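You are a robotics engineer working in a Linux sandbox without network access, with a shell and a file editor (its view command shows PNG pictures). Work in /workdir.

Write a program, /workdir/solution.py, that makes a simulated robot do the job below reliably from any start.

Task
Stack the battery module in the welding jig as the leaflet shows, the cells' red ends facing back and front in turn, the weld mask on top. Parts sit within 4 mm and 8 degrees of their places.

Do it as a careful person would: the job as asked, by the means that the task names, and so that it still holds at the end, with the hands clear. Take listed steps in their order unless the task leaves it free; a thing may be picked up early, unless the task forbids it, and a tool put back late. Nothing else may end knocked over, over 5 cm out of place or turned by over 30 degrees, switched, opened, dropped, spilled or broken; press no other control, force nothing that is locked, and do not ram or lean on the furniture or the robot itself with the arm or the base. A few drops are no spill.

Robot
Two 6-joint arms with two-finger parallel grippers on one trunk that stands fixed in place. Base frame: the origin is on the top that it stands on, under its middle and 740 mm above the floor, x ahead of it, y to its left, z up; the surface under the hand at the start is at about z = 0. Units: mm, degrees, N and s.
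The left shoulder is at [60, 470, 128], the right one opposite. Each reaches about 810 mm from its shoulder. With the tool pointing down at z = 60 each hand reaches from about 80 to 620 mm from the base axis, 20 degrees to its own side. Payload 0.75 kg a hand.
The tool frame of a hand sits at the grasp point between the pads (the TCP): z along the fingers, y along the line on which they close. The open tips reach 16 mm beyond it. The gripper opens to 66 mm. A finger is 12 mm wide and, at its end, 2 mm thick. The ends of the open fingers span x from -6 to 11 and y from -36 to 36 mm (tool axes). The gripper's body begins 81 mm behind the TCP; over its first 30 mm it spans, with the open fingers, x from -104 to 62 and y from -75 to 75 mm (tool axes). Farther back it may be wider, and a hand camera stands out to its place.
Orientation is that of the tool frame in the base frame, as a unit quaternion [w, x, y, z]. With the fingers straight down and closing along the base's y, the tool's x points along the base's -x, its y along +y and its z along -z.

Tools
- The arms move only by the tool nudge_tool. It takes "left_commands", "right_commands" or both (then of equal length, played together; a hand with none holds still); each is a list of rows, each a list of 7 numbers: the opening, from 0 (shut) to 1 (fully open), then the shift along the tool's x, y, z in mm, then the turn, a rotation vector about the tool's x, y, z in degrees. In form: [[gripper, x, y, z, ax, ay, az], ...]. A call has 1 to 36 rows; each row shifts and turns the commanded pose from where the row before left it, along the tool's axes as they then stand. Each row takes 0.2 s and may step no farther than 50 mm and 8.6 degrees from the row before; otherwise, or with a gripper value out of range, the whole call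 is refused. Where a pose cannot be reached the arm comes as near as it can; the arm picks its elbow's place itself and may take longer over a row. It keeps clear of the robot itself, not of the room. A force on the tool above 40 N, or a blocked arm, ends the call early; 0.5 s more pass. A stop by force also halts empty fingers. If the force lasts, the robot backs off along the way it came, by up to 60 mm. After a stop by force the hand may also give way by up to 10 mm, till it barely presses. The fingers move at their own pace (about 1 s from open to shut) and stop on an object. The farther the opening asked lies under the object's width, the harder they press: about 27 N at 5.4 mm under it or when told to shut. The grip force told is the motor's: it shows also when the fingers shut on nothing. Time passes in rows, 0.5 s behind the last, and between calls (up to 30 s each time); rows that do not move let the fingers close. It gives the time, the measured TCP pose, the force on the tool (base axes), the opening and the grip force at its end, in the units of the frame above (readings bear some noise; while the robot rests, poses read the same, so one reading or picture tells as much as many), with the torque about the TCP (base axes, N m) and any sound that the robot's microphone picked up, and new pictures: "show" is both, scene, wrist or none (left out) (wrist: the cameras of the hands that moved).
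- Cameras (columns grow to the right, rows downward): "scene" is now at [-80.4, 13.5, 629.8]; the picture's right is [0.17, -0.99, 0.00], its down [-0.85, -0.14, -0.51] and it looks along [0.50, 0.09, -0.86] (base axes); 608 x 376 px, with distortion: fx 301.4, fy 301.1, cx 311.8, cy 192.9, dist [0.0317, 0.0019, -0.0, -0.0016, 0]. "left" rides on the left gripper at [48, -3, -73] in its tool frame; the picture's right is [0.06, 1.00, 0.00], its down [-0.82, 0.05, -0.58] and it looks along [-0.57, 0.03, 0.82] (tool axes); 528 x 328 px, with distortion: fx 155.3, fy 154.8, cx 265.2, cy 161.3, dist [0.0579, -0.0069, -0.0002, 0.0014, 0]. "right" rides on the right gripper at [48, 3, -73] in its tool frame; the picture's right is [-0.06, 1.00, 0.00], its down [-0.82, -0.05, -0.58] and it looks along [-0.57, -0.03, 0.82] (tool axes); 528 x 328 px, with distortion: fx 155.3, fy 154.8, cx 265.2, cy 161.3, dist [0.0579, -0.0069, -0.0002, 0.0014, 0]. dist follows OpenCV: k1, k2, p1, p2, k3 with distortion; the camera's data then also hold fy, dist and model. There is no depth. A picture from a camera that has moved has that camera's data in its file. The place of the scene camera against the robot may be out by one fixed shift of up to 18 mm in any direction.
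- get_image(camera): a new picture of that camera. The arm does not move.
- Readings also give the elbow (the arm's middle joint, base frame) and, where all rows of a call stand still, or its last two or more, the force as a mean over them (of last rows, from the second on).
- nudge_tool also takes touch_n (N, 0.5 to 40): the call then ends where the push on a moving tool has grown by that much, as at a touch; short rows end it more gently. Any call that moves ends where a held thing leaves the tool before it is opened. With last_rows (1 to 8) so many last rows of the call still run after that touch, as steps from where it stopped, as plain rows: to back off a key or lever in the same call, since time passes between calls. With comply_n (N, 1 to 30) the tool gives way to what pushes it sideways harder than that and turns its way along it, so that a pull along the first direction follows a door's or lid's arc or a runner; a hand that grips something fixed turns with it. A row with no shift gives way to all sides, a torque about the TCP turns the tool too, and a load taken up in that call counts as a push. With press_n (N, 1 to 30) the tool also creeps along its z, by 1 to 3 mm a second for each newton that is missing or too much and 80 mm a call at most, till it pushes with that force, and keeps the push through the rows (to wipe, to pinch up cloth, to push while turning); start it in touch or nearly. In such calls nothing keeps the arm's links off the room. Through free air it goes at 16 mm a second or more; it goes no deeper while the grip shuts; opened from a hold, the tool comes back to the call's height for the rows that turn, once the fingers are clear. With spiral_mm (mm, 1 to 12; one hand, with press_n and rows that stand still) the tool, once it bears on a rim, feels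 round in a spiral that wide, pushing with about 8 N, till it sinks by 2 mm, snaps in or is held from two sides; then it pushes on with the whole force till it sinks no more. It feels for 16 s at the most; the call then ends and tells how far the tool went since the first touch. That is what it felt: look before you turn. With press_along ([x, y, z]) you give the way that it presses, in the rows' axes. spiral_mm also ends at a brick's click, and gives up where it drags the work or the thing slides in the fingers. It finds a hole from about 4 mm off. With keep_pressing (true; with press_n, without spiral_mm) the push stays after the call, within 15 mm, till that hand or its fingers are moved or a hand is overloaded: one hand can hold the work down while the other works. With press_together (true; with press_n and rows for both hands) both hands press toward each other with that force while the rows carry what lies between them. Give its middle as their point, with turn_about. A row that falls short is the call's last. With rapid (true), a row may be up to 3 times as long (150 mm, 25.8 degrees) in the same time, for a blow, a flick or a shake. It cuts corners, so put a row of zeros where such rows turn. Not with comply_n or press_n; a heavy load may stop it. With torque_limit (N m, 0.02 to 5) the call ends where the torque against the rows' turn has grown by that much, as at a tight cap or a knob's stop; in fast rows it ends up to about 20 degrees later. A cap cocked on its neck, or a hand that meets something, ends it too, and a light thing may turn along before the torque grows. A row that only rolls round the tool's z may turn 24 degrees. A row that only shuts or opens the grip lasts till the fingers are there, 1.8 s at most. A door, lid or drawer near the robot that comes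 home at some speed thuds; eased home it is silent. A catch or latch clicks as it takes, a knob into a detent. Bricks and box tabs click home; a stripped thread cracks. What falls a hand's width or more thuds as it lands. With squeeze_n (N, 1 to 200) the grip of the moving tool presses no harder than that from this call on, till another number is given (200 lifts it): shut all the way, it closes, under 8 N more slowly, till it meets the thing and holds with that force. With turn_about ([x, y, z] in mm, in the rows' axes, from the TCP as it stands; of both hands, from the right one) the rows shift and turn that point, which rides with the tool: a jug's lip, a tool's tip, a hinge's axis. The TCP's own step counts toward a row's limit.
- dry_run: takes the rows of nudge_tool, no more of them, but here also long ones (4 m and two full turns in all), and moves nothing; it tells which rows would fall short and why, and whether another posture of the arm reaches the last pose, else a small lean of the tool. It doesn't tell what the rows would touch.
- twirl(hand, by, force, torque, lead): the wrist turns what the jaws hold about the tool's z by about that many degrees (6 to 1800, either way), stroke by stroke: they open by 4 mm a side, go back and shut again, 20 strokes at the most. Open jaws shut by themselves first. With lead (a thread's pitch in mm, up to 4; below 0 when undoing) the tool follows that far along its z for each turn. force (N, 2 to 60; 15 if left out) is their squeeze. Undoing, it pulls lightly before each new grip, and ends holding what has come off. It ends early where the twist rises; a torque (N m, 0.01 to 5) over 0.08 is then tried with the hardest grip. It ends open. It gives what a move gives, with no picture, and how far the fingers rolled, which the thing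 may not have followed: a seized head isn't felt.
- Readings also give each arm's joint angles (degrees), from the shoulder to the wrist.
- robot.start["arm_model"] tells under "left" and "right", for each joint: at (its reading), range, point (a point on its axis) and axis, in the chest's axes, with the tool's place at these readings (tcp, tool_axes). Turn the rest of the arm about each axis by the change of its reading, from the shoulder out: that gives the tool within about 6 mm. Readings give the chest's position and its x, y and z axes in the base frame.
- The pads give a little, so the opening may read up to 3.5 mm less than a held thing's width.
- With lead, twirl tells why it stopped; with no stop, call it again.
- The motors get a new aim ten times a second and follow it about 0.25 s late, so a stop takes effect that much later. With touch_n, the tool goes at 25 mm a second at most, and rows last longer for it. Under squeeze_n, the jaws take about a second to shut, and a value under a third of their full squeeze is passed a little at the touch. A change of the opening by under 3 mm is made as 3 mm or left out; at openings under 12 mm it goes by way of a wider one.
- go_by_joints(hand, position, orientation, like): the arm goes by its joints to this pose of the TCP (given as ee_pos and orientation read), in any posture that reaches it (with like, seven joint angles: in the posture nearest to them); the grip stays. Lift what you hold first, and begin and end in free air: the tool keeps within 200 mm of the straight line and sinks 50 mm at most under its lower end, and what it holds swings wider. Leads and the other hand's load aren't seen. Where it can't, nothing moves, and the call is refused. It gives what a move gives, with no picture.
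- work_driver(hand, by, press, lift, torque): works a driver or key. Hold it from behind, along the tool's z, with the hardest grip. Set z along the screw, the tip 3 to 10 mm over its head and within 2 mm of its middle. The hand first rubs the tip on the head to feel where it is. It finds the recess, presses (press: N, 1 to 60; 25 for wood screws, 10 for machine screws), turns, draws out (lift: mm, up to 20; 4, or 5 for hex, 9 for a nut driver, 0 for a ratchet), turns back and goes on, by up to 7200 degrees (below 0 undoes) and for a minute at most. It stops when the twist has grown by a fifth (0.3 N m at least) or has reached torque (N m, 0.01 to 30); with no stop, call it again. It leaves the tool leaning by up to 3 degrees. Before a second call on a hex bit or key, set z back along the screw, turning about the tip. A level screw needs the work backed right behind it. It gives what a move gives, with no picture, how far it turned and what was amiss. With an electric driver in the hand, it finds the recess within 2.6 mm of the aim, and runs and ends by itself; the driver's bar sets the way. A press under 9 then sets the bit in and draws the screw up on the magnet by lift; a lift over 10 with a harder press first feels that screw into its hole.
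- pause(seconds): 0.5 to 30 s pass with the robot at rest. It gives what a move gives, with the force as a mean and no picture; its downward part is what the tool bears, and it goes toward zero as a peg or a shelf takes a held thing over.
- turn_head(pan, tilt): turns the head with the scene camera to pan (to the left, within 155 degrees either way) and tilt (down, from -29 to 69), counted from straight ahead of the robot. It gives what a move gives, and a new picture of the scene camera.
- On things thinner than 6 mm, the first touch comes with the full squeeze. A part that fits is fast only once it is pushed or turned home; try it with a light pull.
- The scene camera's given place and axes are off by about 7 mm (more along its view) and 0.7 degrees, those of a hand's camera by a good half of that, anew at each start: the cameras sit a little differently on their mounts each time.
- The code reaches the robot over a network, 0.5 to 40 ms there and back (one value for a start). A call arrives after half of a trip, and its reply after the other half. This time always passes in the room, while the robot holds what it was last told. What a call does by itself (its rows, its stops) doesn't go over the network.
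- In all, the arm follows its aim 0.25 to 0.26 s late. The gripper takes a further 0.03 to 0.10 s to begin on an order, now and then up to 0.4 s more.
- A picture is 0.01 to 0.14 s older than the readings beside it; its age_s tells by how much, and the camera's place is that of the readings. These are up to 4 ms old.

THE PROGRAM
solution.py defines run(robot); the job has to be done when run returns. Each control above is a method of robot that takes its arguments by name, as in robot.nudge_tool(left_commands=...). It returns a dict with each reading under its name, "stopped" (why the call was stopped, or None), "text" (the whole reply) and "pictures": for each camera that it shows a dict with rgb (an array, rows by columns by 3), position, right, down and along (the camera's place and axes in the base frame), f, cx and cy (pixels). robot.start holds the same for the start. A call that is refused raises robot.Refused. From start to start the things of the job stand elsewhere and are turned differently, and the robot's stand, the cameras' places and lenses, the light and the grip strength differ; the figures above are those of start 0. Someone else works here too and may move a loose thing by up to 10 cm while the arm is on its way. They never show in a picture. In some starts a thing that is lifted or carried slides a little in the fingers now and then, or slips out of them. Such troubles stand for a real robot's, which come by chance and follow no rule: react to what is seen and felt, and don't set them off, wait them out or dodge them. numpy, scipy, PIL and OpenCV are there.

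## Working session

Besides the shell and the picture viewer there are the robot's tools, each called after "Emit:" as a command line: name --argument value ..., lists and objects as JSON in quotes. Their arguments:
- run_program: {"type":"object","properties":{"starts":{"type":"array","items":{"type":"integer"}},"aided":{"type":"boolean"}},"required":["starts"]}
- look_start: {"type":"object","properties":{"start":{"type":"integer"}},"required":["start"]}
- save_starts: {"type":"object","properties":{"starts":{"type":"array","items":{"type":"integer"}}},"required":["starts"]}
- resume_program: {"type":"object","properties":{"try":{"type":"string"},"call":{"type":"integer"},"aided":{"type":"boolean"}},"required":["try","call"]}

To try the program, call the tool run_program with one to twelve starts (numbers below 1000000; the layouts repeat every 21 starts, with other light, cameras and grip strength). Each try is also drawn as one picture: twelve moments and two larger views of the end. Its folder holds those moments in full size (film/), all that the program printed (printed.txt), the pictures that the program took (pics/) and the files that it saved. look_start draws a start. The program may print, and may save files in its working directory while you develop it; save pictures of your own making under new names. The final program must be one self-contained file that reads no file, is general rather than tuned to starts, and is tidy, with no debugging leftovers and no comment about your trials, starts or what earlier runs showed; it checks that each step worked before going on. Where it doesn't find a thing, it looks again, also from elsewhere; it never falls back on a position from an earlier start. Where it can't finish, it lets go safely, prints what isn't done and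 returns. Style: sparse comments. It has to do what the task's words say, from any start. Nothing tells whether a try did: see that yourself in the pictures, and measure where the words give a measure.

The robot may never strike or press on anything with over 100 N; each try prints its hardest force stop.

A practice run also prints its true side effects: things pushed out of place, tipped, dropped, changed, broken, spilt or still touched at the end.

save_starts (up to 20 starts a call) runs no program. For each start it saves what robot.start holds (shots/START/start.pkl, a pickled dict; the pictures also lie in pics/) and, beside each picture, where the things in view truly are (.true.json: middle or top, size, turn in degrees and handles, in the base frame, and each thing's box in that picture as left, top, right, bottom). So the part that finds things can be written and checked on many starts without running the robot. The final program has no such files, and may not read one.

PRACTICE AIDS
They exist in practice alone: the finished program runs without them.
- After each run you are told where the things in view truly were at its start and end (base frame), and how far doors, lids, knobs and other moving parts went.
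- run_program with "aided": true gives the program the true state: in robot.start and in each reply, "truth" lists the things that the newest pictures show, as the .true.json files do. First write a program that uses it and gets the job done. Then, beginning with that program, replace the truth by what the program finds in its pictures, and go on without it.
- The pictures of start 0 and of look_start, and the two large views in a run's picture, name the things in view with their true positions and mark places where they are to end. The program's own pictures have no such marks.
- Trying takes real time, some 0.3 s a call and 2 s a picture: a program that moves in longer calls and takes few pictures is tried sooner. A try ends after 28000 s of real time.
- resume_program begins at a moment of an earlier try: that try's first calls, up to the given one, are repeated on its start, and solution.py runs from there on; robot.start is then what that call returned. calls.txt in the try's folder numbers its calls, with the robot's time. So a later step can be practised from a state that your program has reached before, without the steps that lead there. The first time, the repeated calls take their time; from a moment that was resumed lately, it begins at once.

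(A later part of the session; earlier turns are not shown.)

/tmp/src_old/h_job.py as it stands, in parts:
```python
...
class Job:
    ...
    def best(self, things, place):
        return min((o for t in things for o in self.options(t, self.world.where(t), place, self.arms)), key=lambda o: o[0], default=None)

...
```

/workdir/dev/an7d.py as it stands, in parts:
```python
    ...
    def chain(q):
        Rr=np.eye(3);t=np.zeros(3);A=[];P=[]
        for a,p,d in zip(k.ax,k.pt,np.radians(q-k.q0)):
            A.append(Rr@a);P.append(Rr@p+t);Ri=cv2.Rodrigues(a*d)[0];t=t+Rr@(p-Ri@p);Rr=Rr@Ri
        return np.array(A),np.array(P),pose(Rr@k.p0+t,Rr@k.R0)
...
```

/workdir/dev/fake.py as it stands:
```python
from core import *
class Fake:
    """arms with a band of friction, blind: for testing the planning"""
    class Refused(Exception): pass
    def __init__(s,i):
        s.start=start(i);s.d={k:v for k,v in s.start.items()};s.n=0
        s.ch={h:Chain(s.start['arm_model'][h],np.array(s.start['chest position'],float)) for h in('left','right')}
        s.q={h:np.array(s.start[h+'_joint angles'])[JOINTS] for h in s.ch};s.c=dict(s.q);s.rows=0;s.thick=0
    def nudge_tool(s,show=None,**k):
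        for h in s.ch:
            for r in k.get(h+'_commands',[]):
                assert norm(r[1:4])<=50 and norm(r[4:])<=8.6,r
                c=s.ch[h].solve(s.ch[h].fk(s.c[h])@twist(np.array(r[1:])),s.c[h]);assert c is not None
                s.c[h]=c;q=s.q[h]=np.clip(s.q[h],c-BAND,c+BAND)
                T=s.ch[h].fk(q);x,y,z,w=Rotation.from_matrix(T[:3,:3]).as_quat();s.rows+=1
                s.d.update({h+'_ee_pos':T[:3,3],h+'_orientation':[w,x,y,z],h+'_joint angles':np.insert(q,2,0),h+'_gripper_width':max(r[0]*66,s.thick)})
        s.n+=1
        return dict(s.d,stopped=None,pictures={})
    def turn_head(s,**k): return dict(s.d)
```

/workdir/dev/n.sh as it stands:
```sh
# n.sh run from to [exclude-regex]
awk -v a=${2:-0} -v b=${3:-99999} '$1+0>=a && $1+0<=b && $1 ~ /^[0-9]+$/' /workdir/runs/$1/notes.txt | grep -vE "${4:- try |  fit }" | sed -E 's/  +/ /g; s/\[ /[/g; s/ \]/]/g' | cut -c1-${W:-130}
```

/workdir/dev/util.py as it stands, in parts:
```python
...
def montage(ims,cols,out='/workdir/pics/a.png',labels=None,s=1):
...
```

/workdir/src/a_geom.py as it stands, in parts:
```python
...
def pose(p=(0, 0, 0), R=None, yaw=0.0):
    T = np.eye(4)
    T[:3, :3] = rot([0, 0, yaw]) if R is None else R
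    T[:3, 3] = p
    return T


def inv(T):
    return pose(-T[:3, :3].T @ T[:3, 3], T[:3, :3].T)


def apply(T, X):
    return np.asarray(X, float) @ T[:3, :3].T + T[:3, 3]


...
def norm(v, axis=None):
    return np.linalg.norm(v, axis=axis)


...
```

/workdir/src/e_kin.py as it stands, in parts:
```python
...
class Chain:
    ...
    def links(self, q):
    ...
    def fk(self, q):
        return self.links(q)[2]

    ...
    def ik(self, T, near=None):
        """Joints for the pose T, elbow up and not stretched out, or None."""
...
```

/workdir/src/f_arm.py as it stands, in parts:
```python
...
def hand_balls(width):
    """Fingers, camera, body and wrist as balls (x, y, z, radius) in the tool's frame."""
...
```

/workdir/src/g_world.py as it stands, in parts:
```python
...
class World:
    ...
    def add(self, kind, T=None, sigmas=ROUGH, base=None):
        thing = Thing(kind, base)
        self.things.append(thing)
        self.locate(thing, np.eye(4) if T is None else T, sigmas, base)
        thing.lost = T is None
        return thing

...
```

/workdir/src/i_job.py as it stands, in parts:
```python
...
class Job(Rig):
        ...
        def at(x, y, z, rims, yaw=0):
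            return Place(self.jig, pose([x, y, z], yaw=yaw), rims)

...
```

View /workdir/pics/a.png

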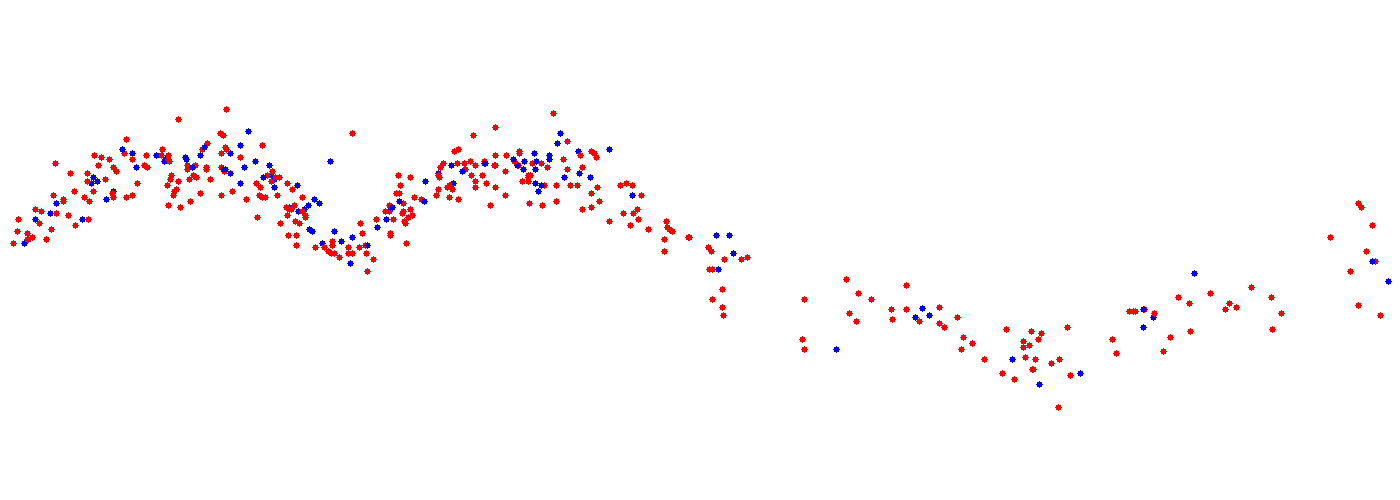

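```bash
cd /workdir/dev; cat > t_dry2.py <<'E'
from t_dry import *
from scipy.optimize import least_squares
def bound(d):
    a,b=d['arm'].chain.fk(d['Q'][d['k']-1]),d['T'];u=(a[:3,3]-b[:3,3])/3
    return pose(u*d['short'])@b
def hand(p):
    B=[]
    for x,y,z,r in p.reshape(-1,4): B+=[(x,s*y,z,r) for s in (-1,-.5,0,.5,1)]
    return np.array(B)
def cyl(X,r,top):
    a=np.hypot(X[...,0],X[...,1])-r;b=X[...,2]-top
    return np.hypot(np.maximum(a,0),np.maximum(b,0))+np.minimum(np.maximum(a,b),0)
X=[d for d in S if not d['mast']]
T=np.array([pose(-np.r_[d['arm'].shoulder[:2],0])@bound(d) for d in X])
def f(p,det=False):
    B=hand(p[6:]);P=np.einsum('nij,kj->nki',T[:,:3,:3],B[:,:3])+T[:,None,:3,3]
    G=np.stack([cyl(P,p[0],p[1]),cyl(P,p[2],p[3]),cyl(P,p[4],p[5])],-1)-B[None,:,3,None]
    if det: return G.reshape(len(T),-1,5,3).min(2).reshape(len(T),-1).argmin(1)
    return G.min((1,2))
p0=np.array([60,170,70,80,110,15, 0,85,-125,22, 20,85,-110,15, -20,85,-110,15, 45,10,-80,15, 0,5,-170,40, 0,20,-50,15, 5,8,0,8],float)
rng=np.random.default_rng(0);best=None
for it in range(12):
    o=least_squares(lambda p:np.r_[f(p),.03*(p-p0)],(best.x if best is not None and it%2 else p0)+rng.normal(size=len(p0))*8*(it>0),loss='soft_l1',f_scale=2,max_nfev=40)
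    if best is None or o.cost<best.cost: best=o
p=best.x;print(p[:6].round());print(p[6:].reshape(-1,4).round());r=f(p);print(np.percentile(r,[0,1,5,25,50,75,95,99,100]))
k=f(p,True);print(collections.Counter(zip((k//3).tolist(),(k%3).tolist())))
for i in np.argsort(-r)[:14]: d=X[i];print(round(r[i]),d['hand'],d['w'],d['q'].round(),T[i][:3,3].round(),k[i]//3,k[i]%3)
E
python t_dry2.py
```

```text
[108. 264. 191. 167. 115.  18.]
[[ -78.   71. -211.  -50.]
 [  15.   35. -139.  -24.]
 [  -3.   -0. -147.   -4.]
 [  -0.   35.  -97.  -45.]
 [  34.   -4. -214.  -35.]
 [  -1.   38.  -54.  -54.]
 [  -1.  -28.   -6.  -63.]]
[-21.78 -13.19  -9.06  -3.43  -0.04   3.35   9.35  16.49  25.19]
Counter({(5, 1): 302, (6, 1): 156, (3, 1): 96, (2, 1): 60, (6, 0): 53, (5, 0): 33, (0, 0): 10, (2, 0): 9, (1, 1): 9, (3, 0): 8, (1, 0): 5, (4, 0): 2})
25 right 66 [-37. -68. 144.  24. 115.  70.] [ 42.  67. 188.] 6 0
22 right 40 [129. -37. 146. -16.  96. 148.] [ -1.  94. 133.] 5 0
21 left 24 [  -1.  -36.  146.    7.   92. -156.] [ 82. -23. 120.] 6 1
21 left 24 [ -38.  -73.  141.   20.  119. -108.] [ 23. -63. 196.] 6 0
21 left 16 [  11.  -35.  147.   18.   95. -147.] [ 58. -75. 128.] 5 0
21 left 16 [ -54.  -70.  143.   23.  110. -113.] [ 69. -38. 188.] 6 0
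19 right 16 [ 83. -44. 160.   9.  44. 158.] [  0. 179.  68.] 5 1
17 right 40 [ 26. -38. 146.   3. 100.   6.] [ 48.  36. 133.] 6 0
16 left 66 [122. -64. 140. -23. 119. 120.] [ 65. -31. 207.] 6 0
13 left 16 [ 95. -40. 146.   1.  88.  73.] [-11. -95. 117.] 6 1
13 right 40 [ 23. -14. 153.  22.  26. 139.] [213. 125.  19.] 2 1
13 right 40 [ -20.  -27.  153.   -7.   49. -127.] [160. -79.  46.] 5 1
12 left 40 [ 51. -41. 149.  -6.  88. -12.] [ 72. -51. 111.] 6 1
12 left 40 [ -21.  -50.  143.   22.  108. -137.] [ 61. -58. 179.] 6 0
```

```bash
cd /workdir/dev; cat > t_dry3.py <<'E'
from t_dry import *
from scipy.optimize import least_squares
def bound(d):
    a,b=d['arm'].chain.fk(d['Q'][d['k']-1]),d['T'];u=(a[:3,3]-b[:3,3])/3
    return pose(u*d['short'])@b
X=[d for d in S if not d['mast']]
Q=np.array([d['q'] for d in X]);print(np.percentile(Q[:,2],[0,5,25,50,75,95,100]))
print(job.arms[0].chain.point,job.arms[0].chain.zero)
Tu,Ts=[],[]
for d in X:
    ch=d['arm'].chain;T=bound(d);q=ch.ik(T,d['q']);q=d['q'] if q is None else q;ax,pt,_=ch.links(q)
    z=pt[2]-pt[1];z/=norm(z);y=ax[1]/norm(ax[1]);z-=y*(y@z);z/=norm(z)
    U=pose(pt[1],np.c_[np.cross(y,z),y,z]);Sh=pose(pt[1],np.c_[np.cross(y,[0,0,1]),y,[0,0,1]])
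    Tu.append(inv(U)@T);Ts.append(inv(Sh)@T)
Tu,Ts=np.array(Tu),np.array(Ts)
ims=[]
for Tt in (Tu,Ts):
  for a,b in ((0,2),(0,1)):
    im=np.zeros((400,400),np.float32)
    for d,T in zip(X,Tt):
        B=hand_balls(d['w']);B=B[(B[:,0]>-35)&(B[:,2]>-140)];P=apply(T,B[:,:3]);
        if b==2: P=P[np.abs(P[:,1])<40]
        u=np.c_[P[:,a]+150,(300 if b==2 else 200)-P[:,b]].astype(int);u=u[((u>=0)&(u<400)).all(1)];np.add.at(im,(u[:,1],u[:,0]),1)
    im=np.clip(255-np.sqrt(im)*110,0,255).astype('uint8');im=np.dstack([im]*3);cv2.circle(im,(150,300 if b==2 else 200),3,(255,0,0),-1);ims.append(im)
montage(ims,4)
E
python t_dry3.py
```

```text
[137.96 142.82 148.32 152.03 155.39 160.24 167.31]
[[ 59.9 470.1  79.9]
 [ 59.9 470.1 127.9]
 [105.3 434.1 428.3]
 [259.3 311.7 464.3]
 [336.4 250.6 482.3]
 [334.7 251.9 377.6]] [ 38.45  -0.31  79.93   0.01 101.55  38.32]
```

View /workdir/pics/a.png

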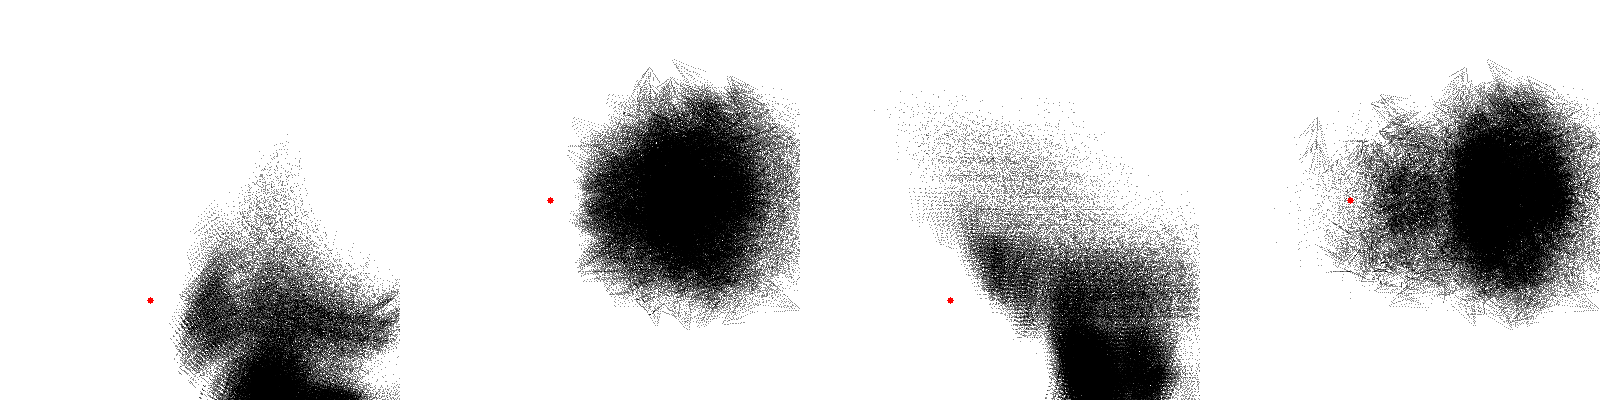

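```bash
cd /workdir/dev; sed -i '/^ims=\[\]/,$d' t_dry3.py; cat > t_dry4.py <<'E'
from t_dry3 import *
W=np.array([d['w'] for d in X],float)
def hand(p):
    return np.array([(x,s*y,z,r) for x,y,z,r in p.reshape(-1,4) for s in (-1,-.5,0,.5,1)])
def cyl(X,r,top):
    a=np.hypot(X[...,0],X[...,1])-r;b=X[...,2]-top
    return np.hypot(np.maximum(a,0),np.maximum(b,0))+np.minimum(np.maximum(a,b),0)
def box(X,x,y,top,low):
    d=np.stack([X[...,0]-x,np.abs(X[...,1])-y,np.maximum(X[...,2]-top,low-X[...,2])],-1)
    return norm(np.maximum(d,0),-1)+np.minimum(d.max(-1),0)
NB=14
def f(p,det=False):
    B=hand(p[NB:]);U,Sh=(np.einsum('nij,kj->nki',T[:,:3,:3],B[:,:3])+T[:,None,:3,3] for T in (Tu,Ts))
    G=np.stack([cyl(Sh,p[0],p[1]),cyl(Sh,p[2],p[3]),box(Sh,p[4],p[5],p[6],-60),box(U,p[7],p[8],p[9],p[10]),box(U,p[11],p[12],p[13],0)],-1)-B[None,:,3,None]
    if det: return G.reshape(len(Tu),-1,5,5).min(2).reshape(len(Tu),-1).argmin(1)
    return G.min((1,2))
p0=np.array([85,-45,110,-110,35,50,20, 25,50,80,-20, 15,20,300,  0,85,-125,15, 20,60,-95,10, -20,60,-95,10, 45,10,-80,10, 0,5,-170,30, 0,30,-50,10, 5,15,5,5],float)
rng=np.random.default_rng(0);best=None
for it in range(10):
    o=least_squares(lambda p:np.r_[f(p),.05*(p-p0)],(best.x if best is not None and it%3 else p0)+rng.normal(size=len(p0))*7*(it>0),loss='soft_l1',f_scale=2,max_nfev=30)
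    if best is None or o.cost<best.cost: best=o
p=best.x;print(p[:NB].round());print(p[NB:].reshape(-1,4).round());r=f(p);print(np.percentile(r,[0,1,5,25,50,75,95,99,100]))
k=f(p,True);print(collections.Counter(zip((k//5).tolist(),(k%5).tolist())))
for i in np.argsort(-r)[:12]: d=X[i];print(round(r[i]),d['hand'],d['w'],d['q'].round(),Ts[i][:3,3].round(),k[i]//5,k[i]%5)
E
time python t_dry4.py | tail -24
```

```text
 [336.4 250.6 482.3]
 [334.7 251.9 377.6]] [ 38.45  -0.31  79.93   0.01 101.55  38.32]
[126.  -5. 137. -39.  29.  52.  28.  67.  48.  87. -41.  15.  27. 301.]
[[  57.  135. -109.  -35.]
 [  30.   65.  -57.  -21.]
 [ -86.   12. -135.   -1.]
 [  59.    1. -100.  -15.]
 [   2.    3. -174.   33.]
 [ -18.   53.  -63.   -6.]
 [   0.   35.  -19.   -5.]]
[-14.77 -13.01  -8.11  -3.01  -0.08   2.81   7.23  10.97  19.31]
Counter({(6, 1): 196, (1, 0): 144, (5, 0): 116, (6, 3): 97, (6, 0): 71, (5, 1): 38, (0, 3): 15, (1, 1): 14, (2, 0): 12, (3, 0): 12, (2, 3): 12, (5, 3): 7, (1, 3): 4, (0, 0): 4, (3, 3): 1})
19 left 24 [130. -15. 138. -11.  89.   4.] [131.  39. -24.] 6 0
19 left 24 [ -38.  -73.  141.   20.  119. -108.] [ 13. -66.  68.] 6 3
19 left 16 [136. -29. 156. -37.  44. -94.] [197.  83. -65.] 2 0
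16 right 66 [-37. -68. 144.  24. 115.  70.] [ 4. 79. 61.] 5 3
15 left 16 [ -54.  -70.  143.   23.  110. -113.] [ 24. -75.  60.] 6 3
13 left 24 [ 22. -20. 143.  11.  79.   4.] [134. -37. -45.] 6 1
11 left 66 [-21.  -2. 141.   1.  74.  19.] [140.  -4. -92.] 6 1
11 right 66 [ -7. -27. 156.   0.  51.  18.] [153.   0. -96.] 1 0
11 left 40 [ 51. -41. 149.  -6.  88. -12.] [ 85.  22. -16.] 6 0
11 right 40 [ -9. -33. 149.  -9.  75.  24.] [127. -30. -41.] 6 0
11 left 24 [  -1.  -36.  146.    7.   92. -156.] [ 81. -24.  -8.] 6 3
11 left 66 [-10. -38. 152.   0.  65.  25.] [142.  -0. -51.] 6 0
real	2m17.487s
user	2m29.036s
sys	0m11.545s
```

```bash
cd /workdir; W=125 bash dev/n.sh 017_start22 533 575 ' try '; echo; W=125 bash dev/n.sh 017_start44 100 112 ' try '; echo;  W=125 bash dev/n.sh 017_start44 293 303 ' try '
```

```text
534 fit 241 cell held 0.52 102 [-0. -0.1 0.1 -0.1 0. 0.] chi 0.37
534 fit 242 jig 0.38 97 [-0. -0.6 0.3 0.2 0.1 -0.] chi 2.21
534 seat 0.74 0.86 [0.1 -1.6 -0.7 0. 0.2 -0.2]
538 fit 243 jig 0.46 81 [0.1 -0.2 -0.2 -0.1 -0. -0.1] chi 0.67
538 fit 244 cell 0.66 124 [0.2 -0.6 0.6 0.2 0.2 0.3] chi 1.04
538 placed cell True [0.2 -0.5 0.5 0.2 0.2 0.3]
538 checkpoint 9
538 carry carrier right 4.47 [0. 0. 120.6 0. 0. 0.] lean 0.00 10.20 0.00
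539 TROUBLE the right arm stopped: right hand out of reach, approached as far as the arm can
540 carry carrier right 4.51 [0. 0. 120.6 0. 0. 0.] lean 0.00 10.20 0.00
542 fit 245 carrier 0.72 256 [0.9 0.4 0.1 0. -0.1 -0.] chi 0.63
544 fit 246 carrier 0.71 202 [-0.1 -0.3 0.1 -0. -0. -0.1] chi 0.77
549 grip miss [0. -0.1 0.5 0.1 0.2 -0.3]
550 width 10.10
552 fit 247 carrier held 0.66 138 [0. 1. -1.4 4. -0.2 0.3] chi 2.74
552 depth 7.30 7.34
554 fit 248 carrier held 0.12 138 [-0. 0.5 -0.4 0.2 -0. 0.] chi 1.46
554 fit 249 jig 0.00 0 [0. 0. 0. 0. 0. 0.] chi 0.00
556 fit 250 carrier held 0.10 136 [-0.2 -0.1 -0.3 0. 0.1 -0.] chi 1.27
556 fit 251 jig 0.00 0 [0. 0. 0. 0. 0. 0.] chi 0.00
557 STOPPED stopped in row 3 (right hand): the force on the tool passed its limit at 52 N (the readings are from after the st
557 TROUBLE the right arm stopped: stopped in row 3 (right hand): the force on the tool passed its limit at 52 N (the reading
561 fit 252 carrier held 0.16 136 [-0.1 -0.3 -0.1 -0.2 0. 0.2] chi 1.48
562 sink 4 [0.9 -1.2 0.2 0.1 0.1 -0.2]
564 fit 253 carrier held 0.27 136 [-0.1 0.1 -1.2 0.4 -0. -0.] chi 2.52
564 seat 2.22 2.57 [0.8 -1.4 -2.2 0.2 -0. -0.2]
567 STOPPED stopped in row 1 (right hand): the force on the tool passed its limit at 40 N (the readings are from after the st
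570 carry carrier right 5.03 [0. 0. 120.6 0. 0. 0.] lean 10.00 10.20 0.00
572 fit 254 carrier held 0.06 184 [2.7 -1.9 -0.1 -0. 0. -0.9] chi 2.29
572 TROUBLE the carrier is not where it should be
575 fit 255 carrier held 0.11 186 [-0.1 -0.8 0.1 -0.3 -0.1 -0.2] chi 2.37

100 fit 39 jig 0.65 448 [0.2 -0.3 -0.1 -0. -0.1 0.] chi 0.77
100 fit 40 plate 0.60 116 [0.1 0.3 6.8 0.1 2.5 -0.8] chi 1.83
100 placed plate True [0.1 0.3 6.7 0.1 2.5 -0.8]
100 carry plate left 4.52 [0. 64.6 12. 0. 0. 0.] lean 0.00 3 0.00
103 fit 41 jig 0.60 441 [-0.8 -0.8 0.7 -0. 0.1 0.1] chi 1.78
103 fit 42 plate 0.42 100 [-0.7 0.1 -0.1 0.1 0.2 1.] chi 0.83
105 fit 43 jig 0.61 493 [0. -0. 0.1 0.1 -0. 0.1] chi 0.89
105 fit 44 plate 0.40 105 [-0.4 -0.1 -0. 0.1 -0.1 0.4] chi 1.31
105 TROUBLE the plate is not where it should be
109 fit 45 jig 0.53 284 [0.2 0.8 0.6 0. 0.1 -0.] chi 1.63
109 fit 46 plate 0.60 91 [-0.3 0.4 0.4 -0.1 0. 0.2] chi 0.22
109 checkpoint 19
109 carry plate right 3.43 [0. 32.3 12. 0. 0. 0.] lean 0.00 3 0.00
112 fit 47 rack 0.59 117 [-1.9 -1.2 -0.1 -0.2 0.3 -0.] chi 2.18
112 fit 48 plate 0.65 77 [-0.2 0.4 -0.1 0.8 -0. -0.1] chi 1.06

295 fit 122 tray 0.36 82 [0.2 -0.9 0.7 -0.2 -0. -0.] chi 0.99
295 fit 123 cell 0.63 138 [-5. -0.7 0.8 0.1 -0.3 0.2] chi 2.61
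297 fit 124 tray 0.34 93 [-0.5 -0.3 0.1 -0.1 0.1 -0.] chi 1.10
297 TROUBLE the cell is not where it should be
300 fit 125 tray 0.72 24 [-3.6 -0.9 -0. -0. 0.1 -0.1] chi 1.16
302 fit 126 tray 0.58 77 [-2.1 0.1 1.5 -0.1 -0. -0.1] chi 2.77
302 fit 127 cell 0.60 133 [2.3 1.2 -0. 0.5 1. 0.1] chi 1.03
302 carry cell left 5.24 [0. 80.8 12. 0. 0. 0.] lean 0.00 56 0.00
```

```bash
cd /workdir; ls; ls dev; ls runs; wc -l src/*.py; cat build.py
```

```text
build.py
dev
pics
runs
shots
solution.py
src
start0
an7.pkl
an7.py
an7b.py
an7c.py
an7d.py
ba0.py
ba1.py
core.py
d.py
ed.py
ex_lib.py
ex_lib2.py
fake.py
g_cell.py
g_fing.py
g_jig.py
g_leaf.py
g_parts.py
g_plate.py
hook.py
jig.pkl
kin.py
mkviews.py
n.sh
off.py
pall.sh
sf.py
sum.sh
t_dbg.py
t_dry.py
t_dry2.py
t_dry3.py
t_dry4.py
t_held.py
t_held2.py
t_leaf.py
t_links.py
t_oor.py
t_plan.py
t_sweep.py
t_table.py
t_why.py
tools.py
util.py
views.pkl
x_dry.py
x_fric.py
x_set.py
x_spiral.py
002_start8
003_start0
004_start18
005_start0
006_start10
007_start10
007_start17
008_start2
008_start3
009_start2
009_start9
010_start9
011_start9
012_start9
013_start2
013_start9
014_start2
014_start3
015_start21
015_start23
015_start24
016_start2
016_start3
016_start9
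017_start22
017_start25
017_start26
017_start27
017_start28
017_start29
017_start42
017_start44
018_start42
019_start42
   91 src/a_geom.py
   82 src/b_shape.py
  243 src/c_view.py
  214 src/d_models.py
  116 src/e_kin.py
  250 src/f_arm.py
  248 src/g_world.py
  167 src/h_rig.py
  410 src/i_job.py
 1821 total
import sys,glob
src=''.join(open(f).read() for f in sorted(glob.glob('/workdir/src/*.py')))
if 'final' in sys.argv:
    src=''.join(l for l in src.splitlines(True) if not l.rstrip().endswith('#dev'))
else:
    src+='\n\n'+open('/workdir/dev/hook.py').read()+'\nreal_run=run\n'
    for f in sys.argv[1:]: src+=open(f).read()
    src+='\ndef run(robot): dev_run(robot, real_run)\n'
open('/workdir/solution.py','w').write(src)
compile(src,'solution.py','exec');print(len(src.splitlines()),'lines')
```

```bash
cd /workdir; cat src/a_geom.py src/b_shape.py src/c_view.py
```

```text
import heapq
import itertools

import cv2
import numpy as np
from scipy.spatial.transform import Rotation

RAD = np.pi / 180


# ---------------------------------------------------------------- geometry

def rot(vec):
    return cv2.Rodrigues(np.asarray(vec, float) * RAD)[0]


def rotvec(R):
    return Rotation.from_matrix(R).as_rotvec(degrees=True)


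def pose(p=(0, 0, 0), R=None, yaw=0.0):
    T = np.eye(4)
    T[:3, :3] = rot([0, 0, yaw]) if R is None else R
    T[:3, 3] = p
    return T


def inv(T):
    return pose(-T[:3, :3].T @ T[:3, 3], T[:3, :3].T)


def apply(T, X):
    return np.asarray(X, float) @ T[:3, :3].T + T[:3, 3]


def twist(x):
    return pose(x[:3], rot(x[3:]))


def untwist(T):
    return np.r_[T[:3, 3], rotvec(T[:3, :3])]


def skew(v):
    return np.array([[0, -v[2], v[1]], [v[2], 0, -v[0]], [-v[1], v[0], 0.0]])


def adjoint(T):
    R = T[:3, :3]
    return np.block([[R, skew(T[:3, 3]) @ R * RAD], [np.zeros((3, 3)), R]])


def spread(sigmas, frame=None):
    """Covariance of a small motion (mm, degrees) whose sigmas are given in `frame`."""
    A = np.diag(np.asarray(sigmas, float))
    if frame is not None:
        A = adjoint(frame) @ A
    return A @ A.T


def yaw_of(T):
    return np.degrees(np.arctan2(T[1, 0] - T[0, 1], T[0, 0] + T[1, 1]))


def wrap(a, period=360):
    return (a + period / 2) % period - period / 2


def flat(T, z=None):
    return pose([T[0, 3], T[1, 3], T[2, 3] if z is None else z], yaw=yaw_of(T))


def tilt_of(T):
    return np.degrees(np.arccos(np.clip(T[2, 2], -1, 1)))


def norm(v, axis=None):
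    return np.linalg.norm(v, axis=axis)


def rigid(R):
    u, _, v = np.linalg.svd(np.asarray(R, float))
    return u @ v


def ramp(x, a, b):
    return np.clip((x - a) / (b - a), 0, 1)


def raised(T, height):
    return pose([0, 0, height]) @ T


# ---------------------------------------------------------------- shapes

ANY, BRIGHT, DARK, WARM, RED = range(5)
CHANNEL = np.array([[0, 0, 0], [.4, .4, .2], [-.4, -.4, -.2], [.7, .4, -1.1], [1.2, -1.2, 0]], np.float32)


class Shape:
    """A rigid model: edge samples and coloured marks to look for, and solid boxes that hide and block."""

    def __init__(self, step=3.0):
        self.step = step
        self.rows, self.solids, self.marks = [], [], []

    def count(self, n):
        return int(n) + 2

    def line(self, a, b, out=(0, 0, 0), kind=ANY, trim=1.5, step=None, weight=1.0, bevel=0.0):
        a, b = np.array(a, float), np.array(b, float)
        length = norm(b - a)
        t = (b - a) / length
        trim = min(trim, length / 3)
        for s in np.linspace(trim, length - trim, self.count((length - 2 * trim) / (step or self.step))):
            self.rows.append([*(a + s * t), *t, *out, kind, weight, bevel])

    def ring(self, x, y, z, r, kind=ANY, hole=False, n=14, weight=1.0):
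        side = -1 if hole else 1
        for a in (np.arange(n) + .5) * 2 * np.pi / n:
            c, s = np.cos(a), np.sin(a)
            self.rows.append([x + r * c, y + r * s, z, -s, c, 0, side * c, side * s, 0, kind, weight, 0])

    def rect(self, x0, x1, y0, y1, z, kind=ANY, up=0, **kw):
        for x, o in ((x0, -1), (x1, 1)):
            self.line((x, y0, z), (x, y1, z), (o, 0, up), kind, **kw)
        for y, o in ((y0, -1), (y1, 1)):
            self.line((x0, y, z), (x1, y, z), (0, o, up), kind, **kw)

    def rod(self, x, y, z0, z1, r, kind=ANY):
        for z in np.linspace(z0, z1, self.count((z1 - z0) / self.step)):
            for side in (-r, r):
                self.rows.append([x, y, z, 0, 0, 1, 0, 0, 0, kind, 1, side])

    def solid(self, x0, x1, y0, y1, z0, z1):
        self.solids.append([[min(x0, x1), min(y0, y1), z0], [max(x0, x1), max(y0, y1), z1]])

    def block(self, x0, x1, y0, y1, z0, z1, kind=ANY, foot=False, **kw):
        (x0, x1), (y0, y1) = sorted((x0, x1)), sorted((y0, y1))
        self.solid(x0, x1, y0, y1, z0, z1)
        self.rect(x0, x1, y0, y1, z1, kind, 1, **kw)
        if foot:
            self.rect(x0, x1, y0, y1, z0, kind, -1, **kw)
        if z1 - z0 > 8:
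            for x, ox in ((x0, -1), (x1, 1)):
                for y, oy in ((y0, -1), (y1, 1)):
                    self.line((x, y, z0), (x, y, z1), (ox, oy, 0), kind, **kw)

    def mark(self, xs, ys, z, tint, weight):
        """Points that show this tint (or, with a weight below 0, do not)."""
        self.marks += [(x, y, z, tint, weight / (len(xs) * len(ys))) for x in xs for y in ys]

    def done(self, period=360, grips=(), holds=None, hollow=False, need=.42):
        r = np.array(self.rows, float).reshape(-1, 12)
        self.point, self.along, self.out = r[:, :3], r[:, 3:6], r[:, 6:9]
        self.kind, self.weight, self.radius = r[:, 9].astype(int), r[:, 10], r[:, 11]
        self.boxes = np.array(self.solids, float).reshape(-1, 2, 3)
        self.corners = np.stack([self.boxes[:, list(c), [0, 1, 2]] for c in np.ndindex(2, 2, 2)], 1)
        x, y, self.top = self.boxes[:, 1].max(0, initial=0)
        self.foot = np.array([(a, b, 0) for a in (-x, x) for b in (-y, y)])
        self.period, self.grips, self.holds, self.hollow, self.need = period, grips, holds, hollow, need
        return self


def blocked(eye, X, boxes, grow=-0.25):
    """Which of the sight lines from eye to X pass through one of the boxes."""
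    if not len(boxes) or not len(X):
        return np.zeros(len(X), bool)
    d = X - eye
    k = (1 / np.where(np.abs(d) < 1e-6, 1e-6, d))[:, None]
    a, b = (boxes[:, 0] - grow - eye) * k, (boxes[:, 1] + grow - eye) * k
    near, far = np.minimum(a, b).max(2), np.maximum(a, b).min(2)
    return ((near < far) & (far > 0) & (near < 1)).any(1)


# ---------------------------------------------------------------- pictures

class View:
    """One picture; T is the camera's pose as far as it is known."""

    def __init__(self, pic):
        self.f = np.array([pic['f'], pic.get('fy', pic['f'])])
        self.c = np.array([pic['cx'], pic['cy']])
        self.dist = np.array(pic.get('dist', [0] * 5), float)
        self.T = pose(pic['position'], rigid(np.array([pic['right'], pic['down'], pic['along']]).T))
        rgb = np.asarray(pic['rgb'], np.float32)
        self.h, self.w = rgb.shape[:2]
        self.hidden, self.mount, self.width = np.zeros((self.h, self.w), np.uint8), np.eye(4), 0.0
        px = rgb[::3, ::3].reshape(-1, 3)
        level = px.mean(1)
        grey = px[(level > np.percentile(level, 55)) & (level < 240) & (np.ptp(px, axis=1) < .3 * level)]
        self.rgb = rgb * (160 / np.maximum(np.median(grey if len(grey) > 50 else px, axis=0), 20)).astype(np.float32)
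        smooth = cv2.GaussianBlur(self.rgb, (0, 0), .6)
        self.gx = cv2.Scharr(smooth, -1, 1, 0) / 32
        self.gy = cv2.Scharr(smooth, -1, 0, 1) / 32
        self.tints = None

    def project(self, X):
        z = np.maximum(X[..., 2], 1e-3)
        x, y = np.clip(X[..., 0] / z, -2.4, 2.4), np.clip(X[..., 1] / z, -2.4, 2.4)
        k1, k2, p1, p2, k3 = self.dist
        r = x * x + y * y
        s = np.minimum(r, 5.0)
        g = 1 + s * (k1 + s * (k2 + s * k3))
        return np.stack([x * g + 2 * p1 * x * y + p2 * (r + 2 * x * x),
                         y * g + p1 * (r + 2 * y * y) + 2 * p2 * x * y], -1) * self.f + self.c

    def pixels(self, X):
        return self.project(apply(inv(self.T), X))

    def rays(self, uv):
        uv = np.asarray(uv, float).reshape(-1, 2)
        d = np.c_[(uv - self.c) / self.f, np.ones(len(uv))]
        for _ in range(12):
            d[:, :2] += .85 * (uv - self.project(d)) / self.f
        return d @ self.T[:3, :3].T

    def on_level(self, uv, z):
        d = self.rays(uv)
        return self.T[:3, 3] + d * ((z - self.T[2, 3]) / np.minimum(d[:, 2], -1e-3))[:, None]

    def between_fingers(self, C):
        X = apply(self.mount, C)
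        return (np.abs(X[:, 1]) < self.width / 2 + .9) & (X[:, 2] < 8)

    def inside(self, uv, in_front=False):
        u, v = uv[..., 0], uv[..., 1]
        ok = (u > 3) & (v > 3) & (u < self.w - 4) & (v < self.h - 4)
        return ok & (in_front | (self.hidden[np.where(ok, v + .5, 0).astype(int), np.where(ok, u + .5, 0).astype(int)] == 0))

    @staticmethod
    def sample(image, uv):
        m = np.ascontiguousarray(uv.reshape(len(uv), -1, 2), np.float32)
        out = cv2.remap(image, m, None, cv2.INTER_LINEAR, borderMode=cv2.BORDER_REPLICATE)
        return out.reshape(uv.shape[:-1] + image.shape[2:])

    def tint(self, name):
        """How much each pixel shows of a tint, from 0 to 1."""
        if self.tints is None:
            r, g, b = cv2.split(cv2.GaussianBlur(self.rgb, (0, 0), .6))
            grey, green = (r + g + b) / 3, (g - b) / (np.abs(r - b) + 3)
            warm = ramp((r - b) / (r + 25), .17, .33)
            level = cv2.medianBlur(np.clip(grey, 0, 255).astype(np.uint8), 11).astype(np.float32)
            rough = cv2.GaussianBlur(np.abs(grey - level) / (level + 30), (0, 0), 1.2)
            calm = max(np.percentile(rough, 30), .004)
            self.tints = {
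                'blue': ramp((b - r) / (b + 25), .12, .3), 'yellow': warm * ramp(green, .52, .64),
                'orange': warm * ramp(green, .62, .52) * ramp(green, .06, .18), 'red': warm * ramp(green, .24, .1),
                'dark': ramp(np.maximum(r, b), 115, 80), 'busy': ramp(rough, 2.5 * calm, 2.5 * calm + .025)}
        return self.tints[name]


class Edges:
    """The edge samples of a shape that a view shows when the shape has pose T in the camera's frame."""

    def __init__(self, view, shape, T, others=(), idx=None):
        self.view = view
        eye = inv(T)[:3, 3]
        sight = eye - shape.point
        side = np.cross(shape.along, sight)
        side /= norm(side, 1)[:, None] + 1e-9
        side *= np.sign((side * shape.out).sum(1) + 1e-6 * shape.radius + 1e-9)[:, None]
        crease = ((shape.out * sight > 0).sum(1) > 1) & (np.abs(shape.out).sum(1) > 1.9)
        out = np.where(crease[:, None], shape.out * .71, side)
        X = shape.point + (out - shape.out) * np.abs(shape.radius)[:, None]
        C = apply(T, X)
        uv = view.project(C)
        if idx is None:
            idx = np.flatnonzero((C[:, 2] > 8) & view.inside(uv, view.between_fingers(C)))
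            if not shape.hollow:
                idx = idx[~blocked(eye, (X + .9 * shape.out * shape.radius[:, None])[idx], shape.boxes)]
            for other, To in others:
                back = inv(To)
                idx = idx[~blocked(back[:3, 3], apply(back, C[idx]), other.boxes, .3)]
        X, C, uv, out = X[idx], C[idx], uv[idx], out[idx]
        D = np.stack([(view.project(C + .05 * T[:3, i]) - uv) / .05 for i in range(3)], -1)
        t = np.einsum('nij,nj->ni', D, shape.along[idx])
        stretch = norm(t, 1) + 1e-9
        n = np.c_[t[:, 1], -t[:, 0]] / stretch[:, None]
        n *= np.where(np.einsum('ni,nij,nj->n', n, D, out) < 0, -1, 1)[:, None]
        self.kind = np.where(crease[idx], ANY, shape.kind[idx])
        self.weight = shape.weight[idx] * np.minimum(1, stretch * shape.step / 2.5) * np.where(crease[idx], .4, 1)
        self.J2 = np.concatenate([D, np.cross(X[:, None], D) * RAD], 2)
        self.J = np.einsum('ni,nij->nj', n, self.J2)
        self.idx, self.X, self.uv, self.n = idx, X, uv, n

    def response(self, uv, keep=slice(None)):
        """Strength of the expected edge at uv (samples by places by 2)."""
        n, kind = self.n[keep].astype(np.float32), self.kind[keep]
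        gx, gy = View.sample(self.view.gx, uv), View.sample(self.view.gy, uv)
        nx, ny = n[:, 0, None, None], n[:, 1, None, None]
        across, beside = gx * nx + gy * ny, gx * ny - gy * nx
        w = CHANNEL[kind][:, None]
        free = (kind == ANY)[:, None]
        a = np.where(free, np.sqrt((across ** 2).mean(2)), -(across * w).sum(2))
        b = np.where(free, np.sqrt((beside ** 2).mean(2)), np.abs((beside * w).sum(2)))
        return np.maximum(a, 0), b

    def match(self, reach):
        """Offset along each normal to the likeliest edge, and how sure it is."""
        s = np.arange(-np.ceil(reach.max() + 1), np.ceil(reach.max() + 1) + .1, .5)
        a, b = self.response(self.uv[:, None] + s[None, :, None] * self.n[:, None])
        a = cv2.GaussianBlur(a.astype(np.float32), (5, 1), .8)
        mid = a[:, 1:-1]
        good = np.maximum(mid - .8 * b[:, 1:-1] - 1, 0)
        sure = good / (good + 4) * ((mid > a[:, :-2]) & (mid >= a[:, 2:]))
        k = (sure * np.exp(-2 * (s[1:-1] / reach[:, None]) ** 2)).argmax(1)
        i = np.arange(len(k))
        lo, top, hi = a[i, k], a[i, k + 1], a[i, k + 2]
        d = s[k + 1] + .25 * np.clip((hi - lo) / np.maximum(2 * top - lo - hi, 1e-6), -1, 1)
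        return d, sure[i, k] * (np.abs(d) < reach)


def seeds(view, shape, guess, prior, others=(), count=4):
    """The best poses on a grid over the prior, with their scores."""
    e = Edges(view, shape, guess, others)
    if len(e.uv) < 8:
        return []
    keep = np.unique(np.linspace(0, len(e.uv) - 1, 220).astype(int))
    L = np.linalg.cholesky(prior + 1e-8 * np.eye(6))
    _, sv, V = np.linalg.svd((e.J2[keep] @ L).reshape(-1, 6) / np.sqrt(len(keep)), full_matrices=False)
    pitch = 1.3
    while np.prod(2 * np.floor(2.8 * sv / pitch) + 1) > 8000:
        pitch *= 1.1
    axes = [np.arange(-m, m + 1) * pitch / s for m, s in zip(np.floor(2.8 * sv / pitch), np.maximum(sv, 1e-6))]
    grid = np.stack(np.meshgrid(*axes, indexing='ij'), -1).reshape(-1, 6)
    grid = grid[norm(grid, 1) < 3.3]
    x = grid @ V @ L.T
    shift = np.moveaxis(e.J2[keep] @ x.T, 1, 2).astype(np.float32)
    a, b = e.response(e.uv[keep, None] + shift, keep)
    good = np.maximum(a - .8 * b - 1, 0)
    score = e.weight[keep] @ (good / (good + 4)) / e.weight[keep].sum() - .004 * (grid ** 2).sum(1)
    found = []
    while len(found) < count and score.max() > -1:
        k = score.argmax()
        found.append((score[k], guess @ twist(x[k])))
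        score[np.sqrt(((shift - shift[:, k:k + 1]) ** 2).sum(2).mean(0)) < 2.2 * pitch] = -1
    return found


class Fit:
    """Pose T of a shape in the camera's frame, refined on its edges from a guess with covariance `prior`."""

    def __init__(self, view, shape, guess, prior, others=(), wide=True):
        self.view, self.shape, self.guess, self.others = view, shape, guess, others
        self.prior = prior + 1e-8 * np.eye(6)
        self.T, self.cov, self.score, self.seen = guess, self.prior, 0.0, 0.0
        starts = [T for _, T in seeds(view, shape, guess, prior, others)] if wide else [guess]
        tried = [t for t in map(self.refine, starts) if t]
        if tried:
            _, self.T, self.cov, self.score, self.seen, self.edges, self.offset = max(tried, key=lambda t: t[0])

    def evidence(self):
        return (self.score - .25) * self.seen

    def refine(self, T):
        info = np.linalg.inv(self.prior)
        for reach in (4.0, 3.0, 2.2, 1.8, 1.5, 1.5):
            e = Edges(self.view, self.shape, T, self.others, None if reach in (4.0, 1.8) else idx)
            idx = e.idx
            if len(idx) < 8:
                return None
            d, sure = e.match(np.full(len(idx), reach))
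            x0, x = untwist(inv(self.guess) @ T), np.zeros(6)
            for _ in range(3):
                w = e.weight * sure / (1 + ((d - e.J @ x) / (.3 * reach)) ** 2)
                w *= min(1, 150 / (w.sum() + 1e-6)) / .7 ** 2
                H = e.J.T @ (e.J * w[:, None]) + info
                x = np.linalg.solve(H, e.J.T @ (w * d) - info @ x0)
            T = T @ twist(x)
        r = d - e.J @ x
        seen = e.weight.sum()
        score = (e.weight * sure * np.exp(-.5 * (r / .6) ** 2)).sum() / seen
        return score - .003 * (x0 @ info @ x0), T, np.linalg.inv(H), score, seen, e, np.where(sure > .2, r, np.nan)


def hunt(view, shape, guesses, prior, others=(), merit=lambda fit: fit.score * min(1, fit.seen / 30)):
    """The best fit around any of several guesses."""
    found = sorted((s for T in guesses for s in seeds(view, shape, T, prior, others, 2)), key=lambda s: -s[0])
    fits = [Fit(view, shape, T, prior, others, wide=False) for _, T in found[:8]]
    return max(fits, key=merit, default=None)


def likeness(view, marks, T):
    """How well the colours agree with the marks of a shape at pose T: 1 at best."""
    uv = view.pixels(apply(T, [m[:3] for m in marks]))
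    shown = [(m[4], View.sample(view.tint(m[3]), p[None])[0]) for m, p, ok in zip(marks, uv, view.inside(uv)) if ok]
    return sum(w * tint for w, tint in shown) / max(sum(w for w, _ in shown if w > 0), .1)


def sweep(view, marks, area, yaws, free=1, count=1, pitch=3.0):
    """Poses on the table, in the area (x0, x1, y0, y1), at which the colours agree best with the marks, with their scores."""
    pad = int(max(np.hypot(*m[:2]) for m in marks) / pitch) + 2
    xs, ys = (np.arange(a - pad * pitch, b + (pad + 1) * pitch, pitch) for a, b in (area[:2], area[2:]))
    nx, ny = len(xs) - 2 * pad, len(ys) - 2 * pad
    layers = {}
    for z in {m[2] for m in marks}:
        C = apply(inv(view.T), np.stack(np.meshgrid(xs, ys, [z], indexing='ij'), -1)[:, :, 0])
        uv = view.project(C)
        shown = view.inside(uv) & (C[..., 2] > 10)
        for tint in {m[3] for m in marks if m[2] == z}:
            layers[z, tint] = View.sample(view.tint(tint) * free, uv) * shown
    best, turn = np.full((nx, ny), -9, np.float32), np.zeros((nx, ny))
    for yaw in yaws:
        total = np.zeros((nx, ny), np.float32)
        shifts = np.round(apply(pose(yaw=yaw), [m[:3] for m in marks])[:, :2] / pitch).astype(int) + pad
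        for (i, j), (_, _, z, tint, weight) in zip(shifts, marks):
            total += np.float32(weight) * layers[z, tint][i:i + nx, j:j + ny]
        turn[total > best] = yaw
        best = np.maximum(best, total)
    found, r, full = [], int(30 / pitch), sum(m[4] for m in marks if m[4] > 0)
    for _ in range(count):
        i, j = np.unravel_index(best.argmax(), best.shape)
        found.append((float(best[i, j]) / full, pose([xs[i + pad], ys[j + pad], 0], yaw=turn[i, j])))
        best[max(i - r, 0):i + r + 1, max(j - r, 0):j + r + 1] = -9
    return found
```

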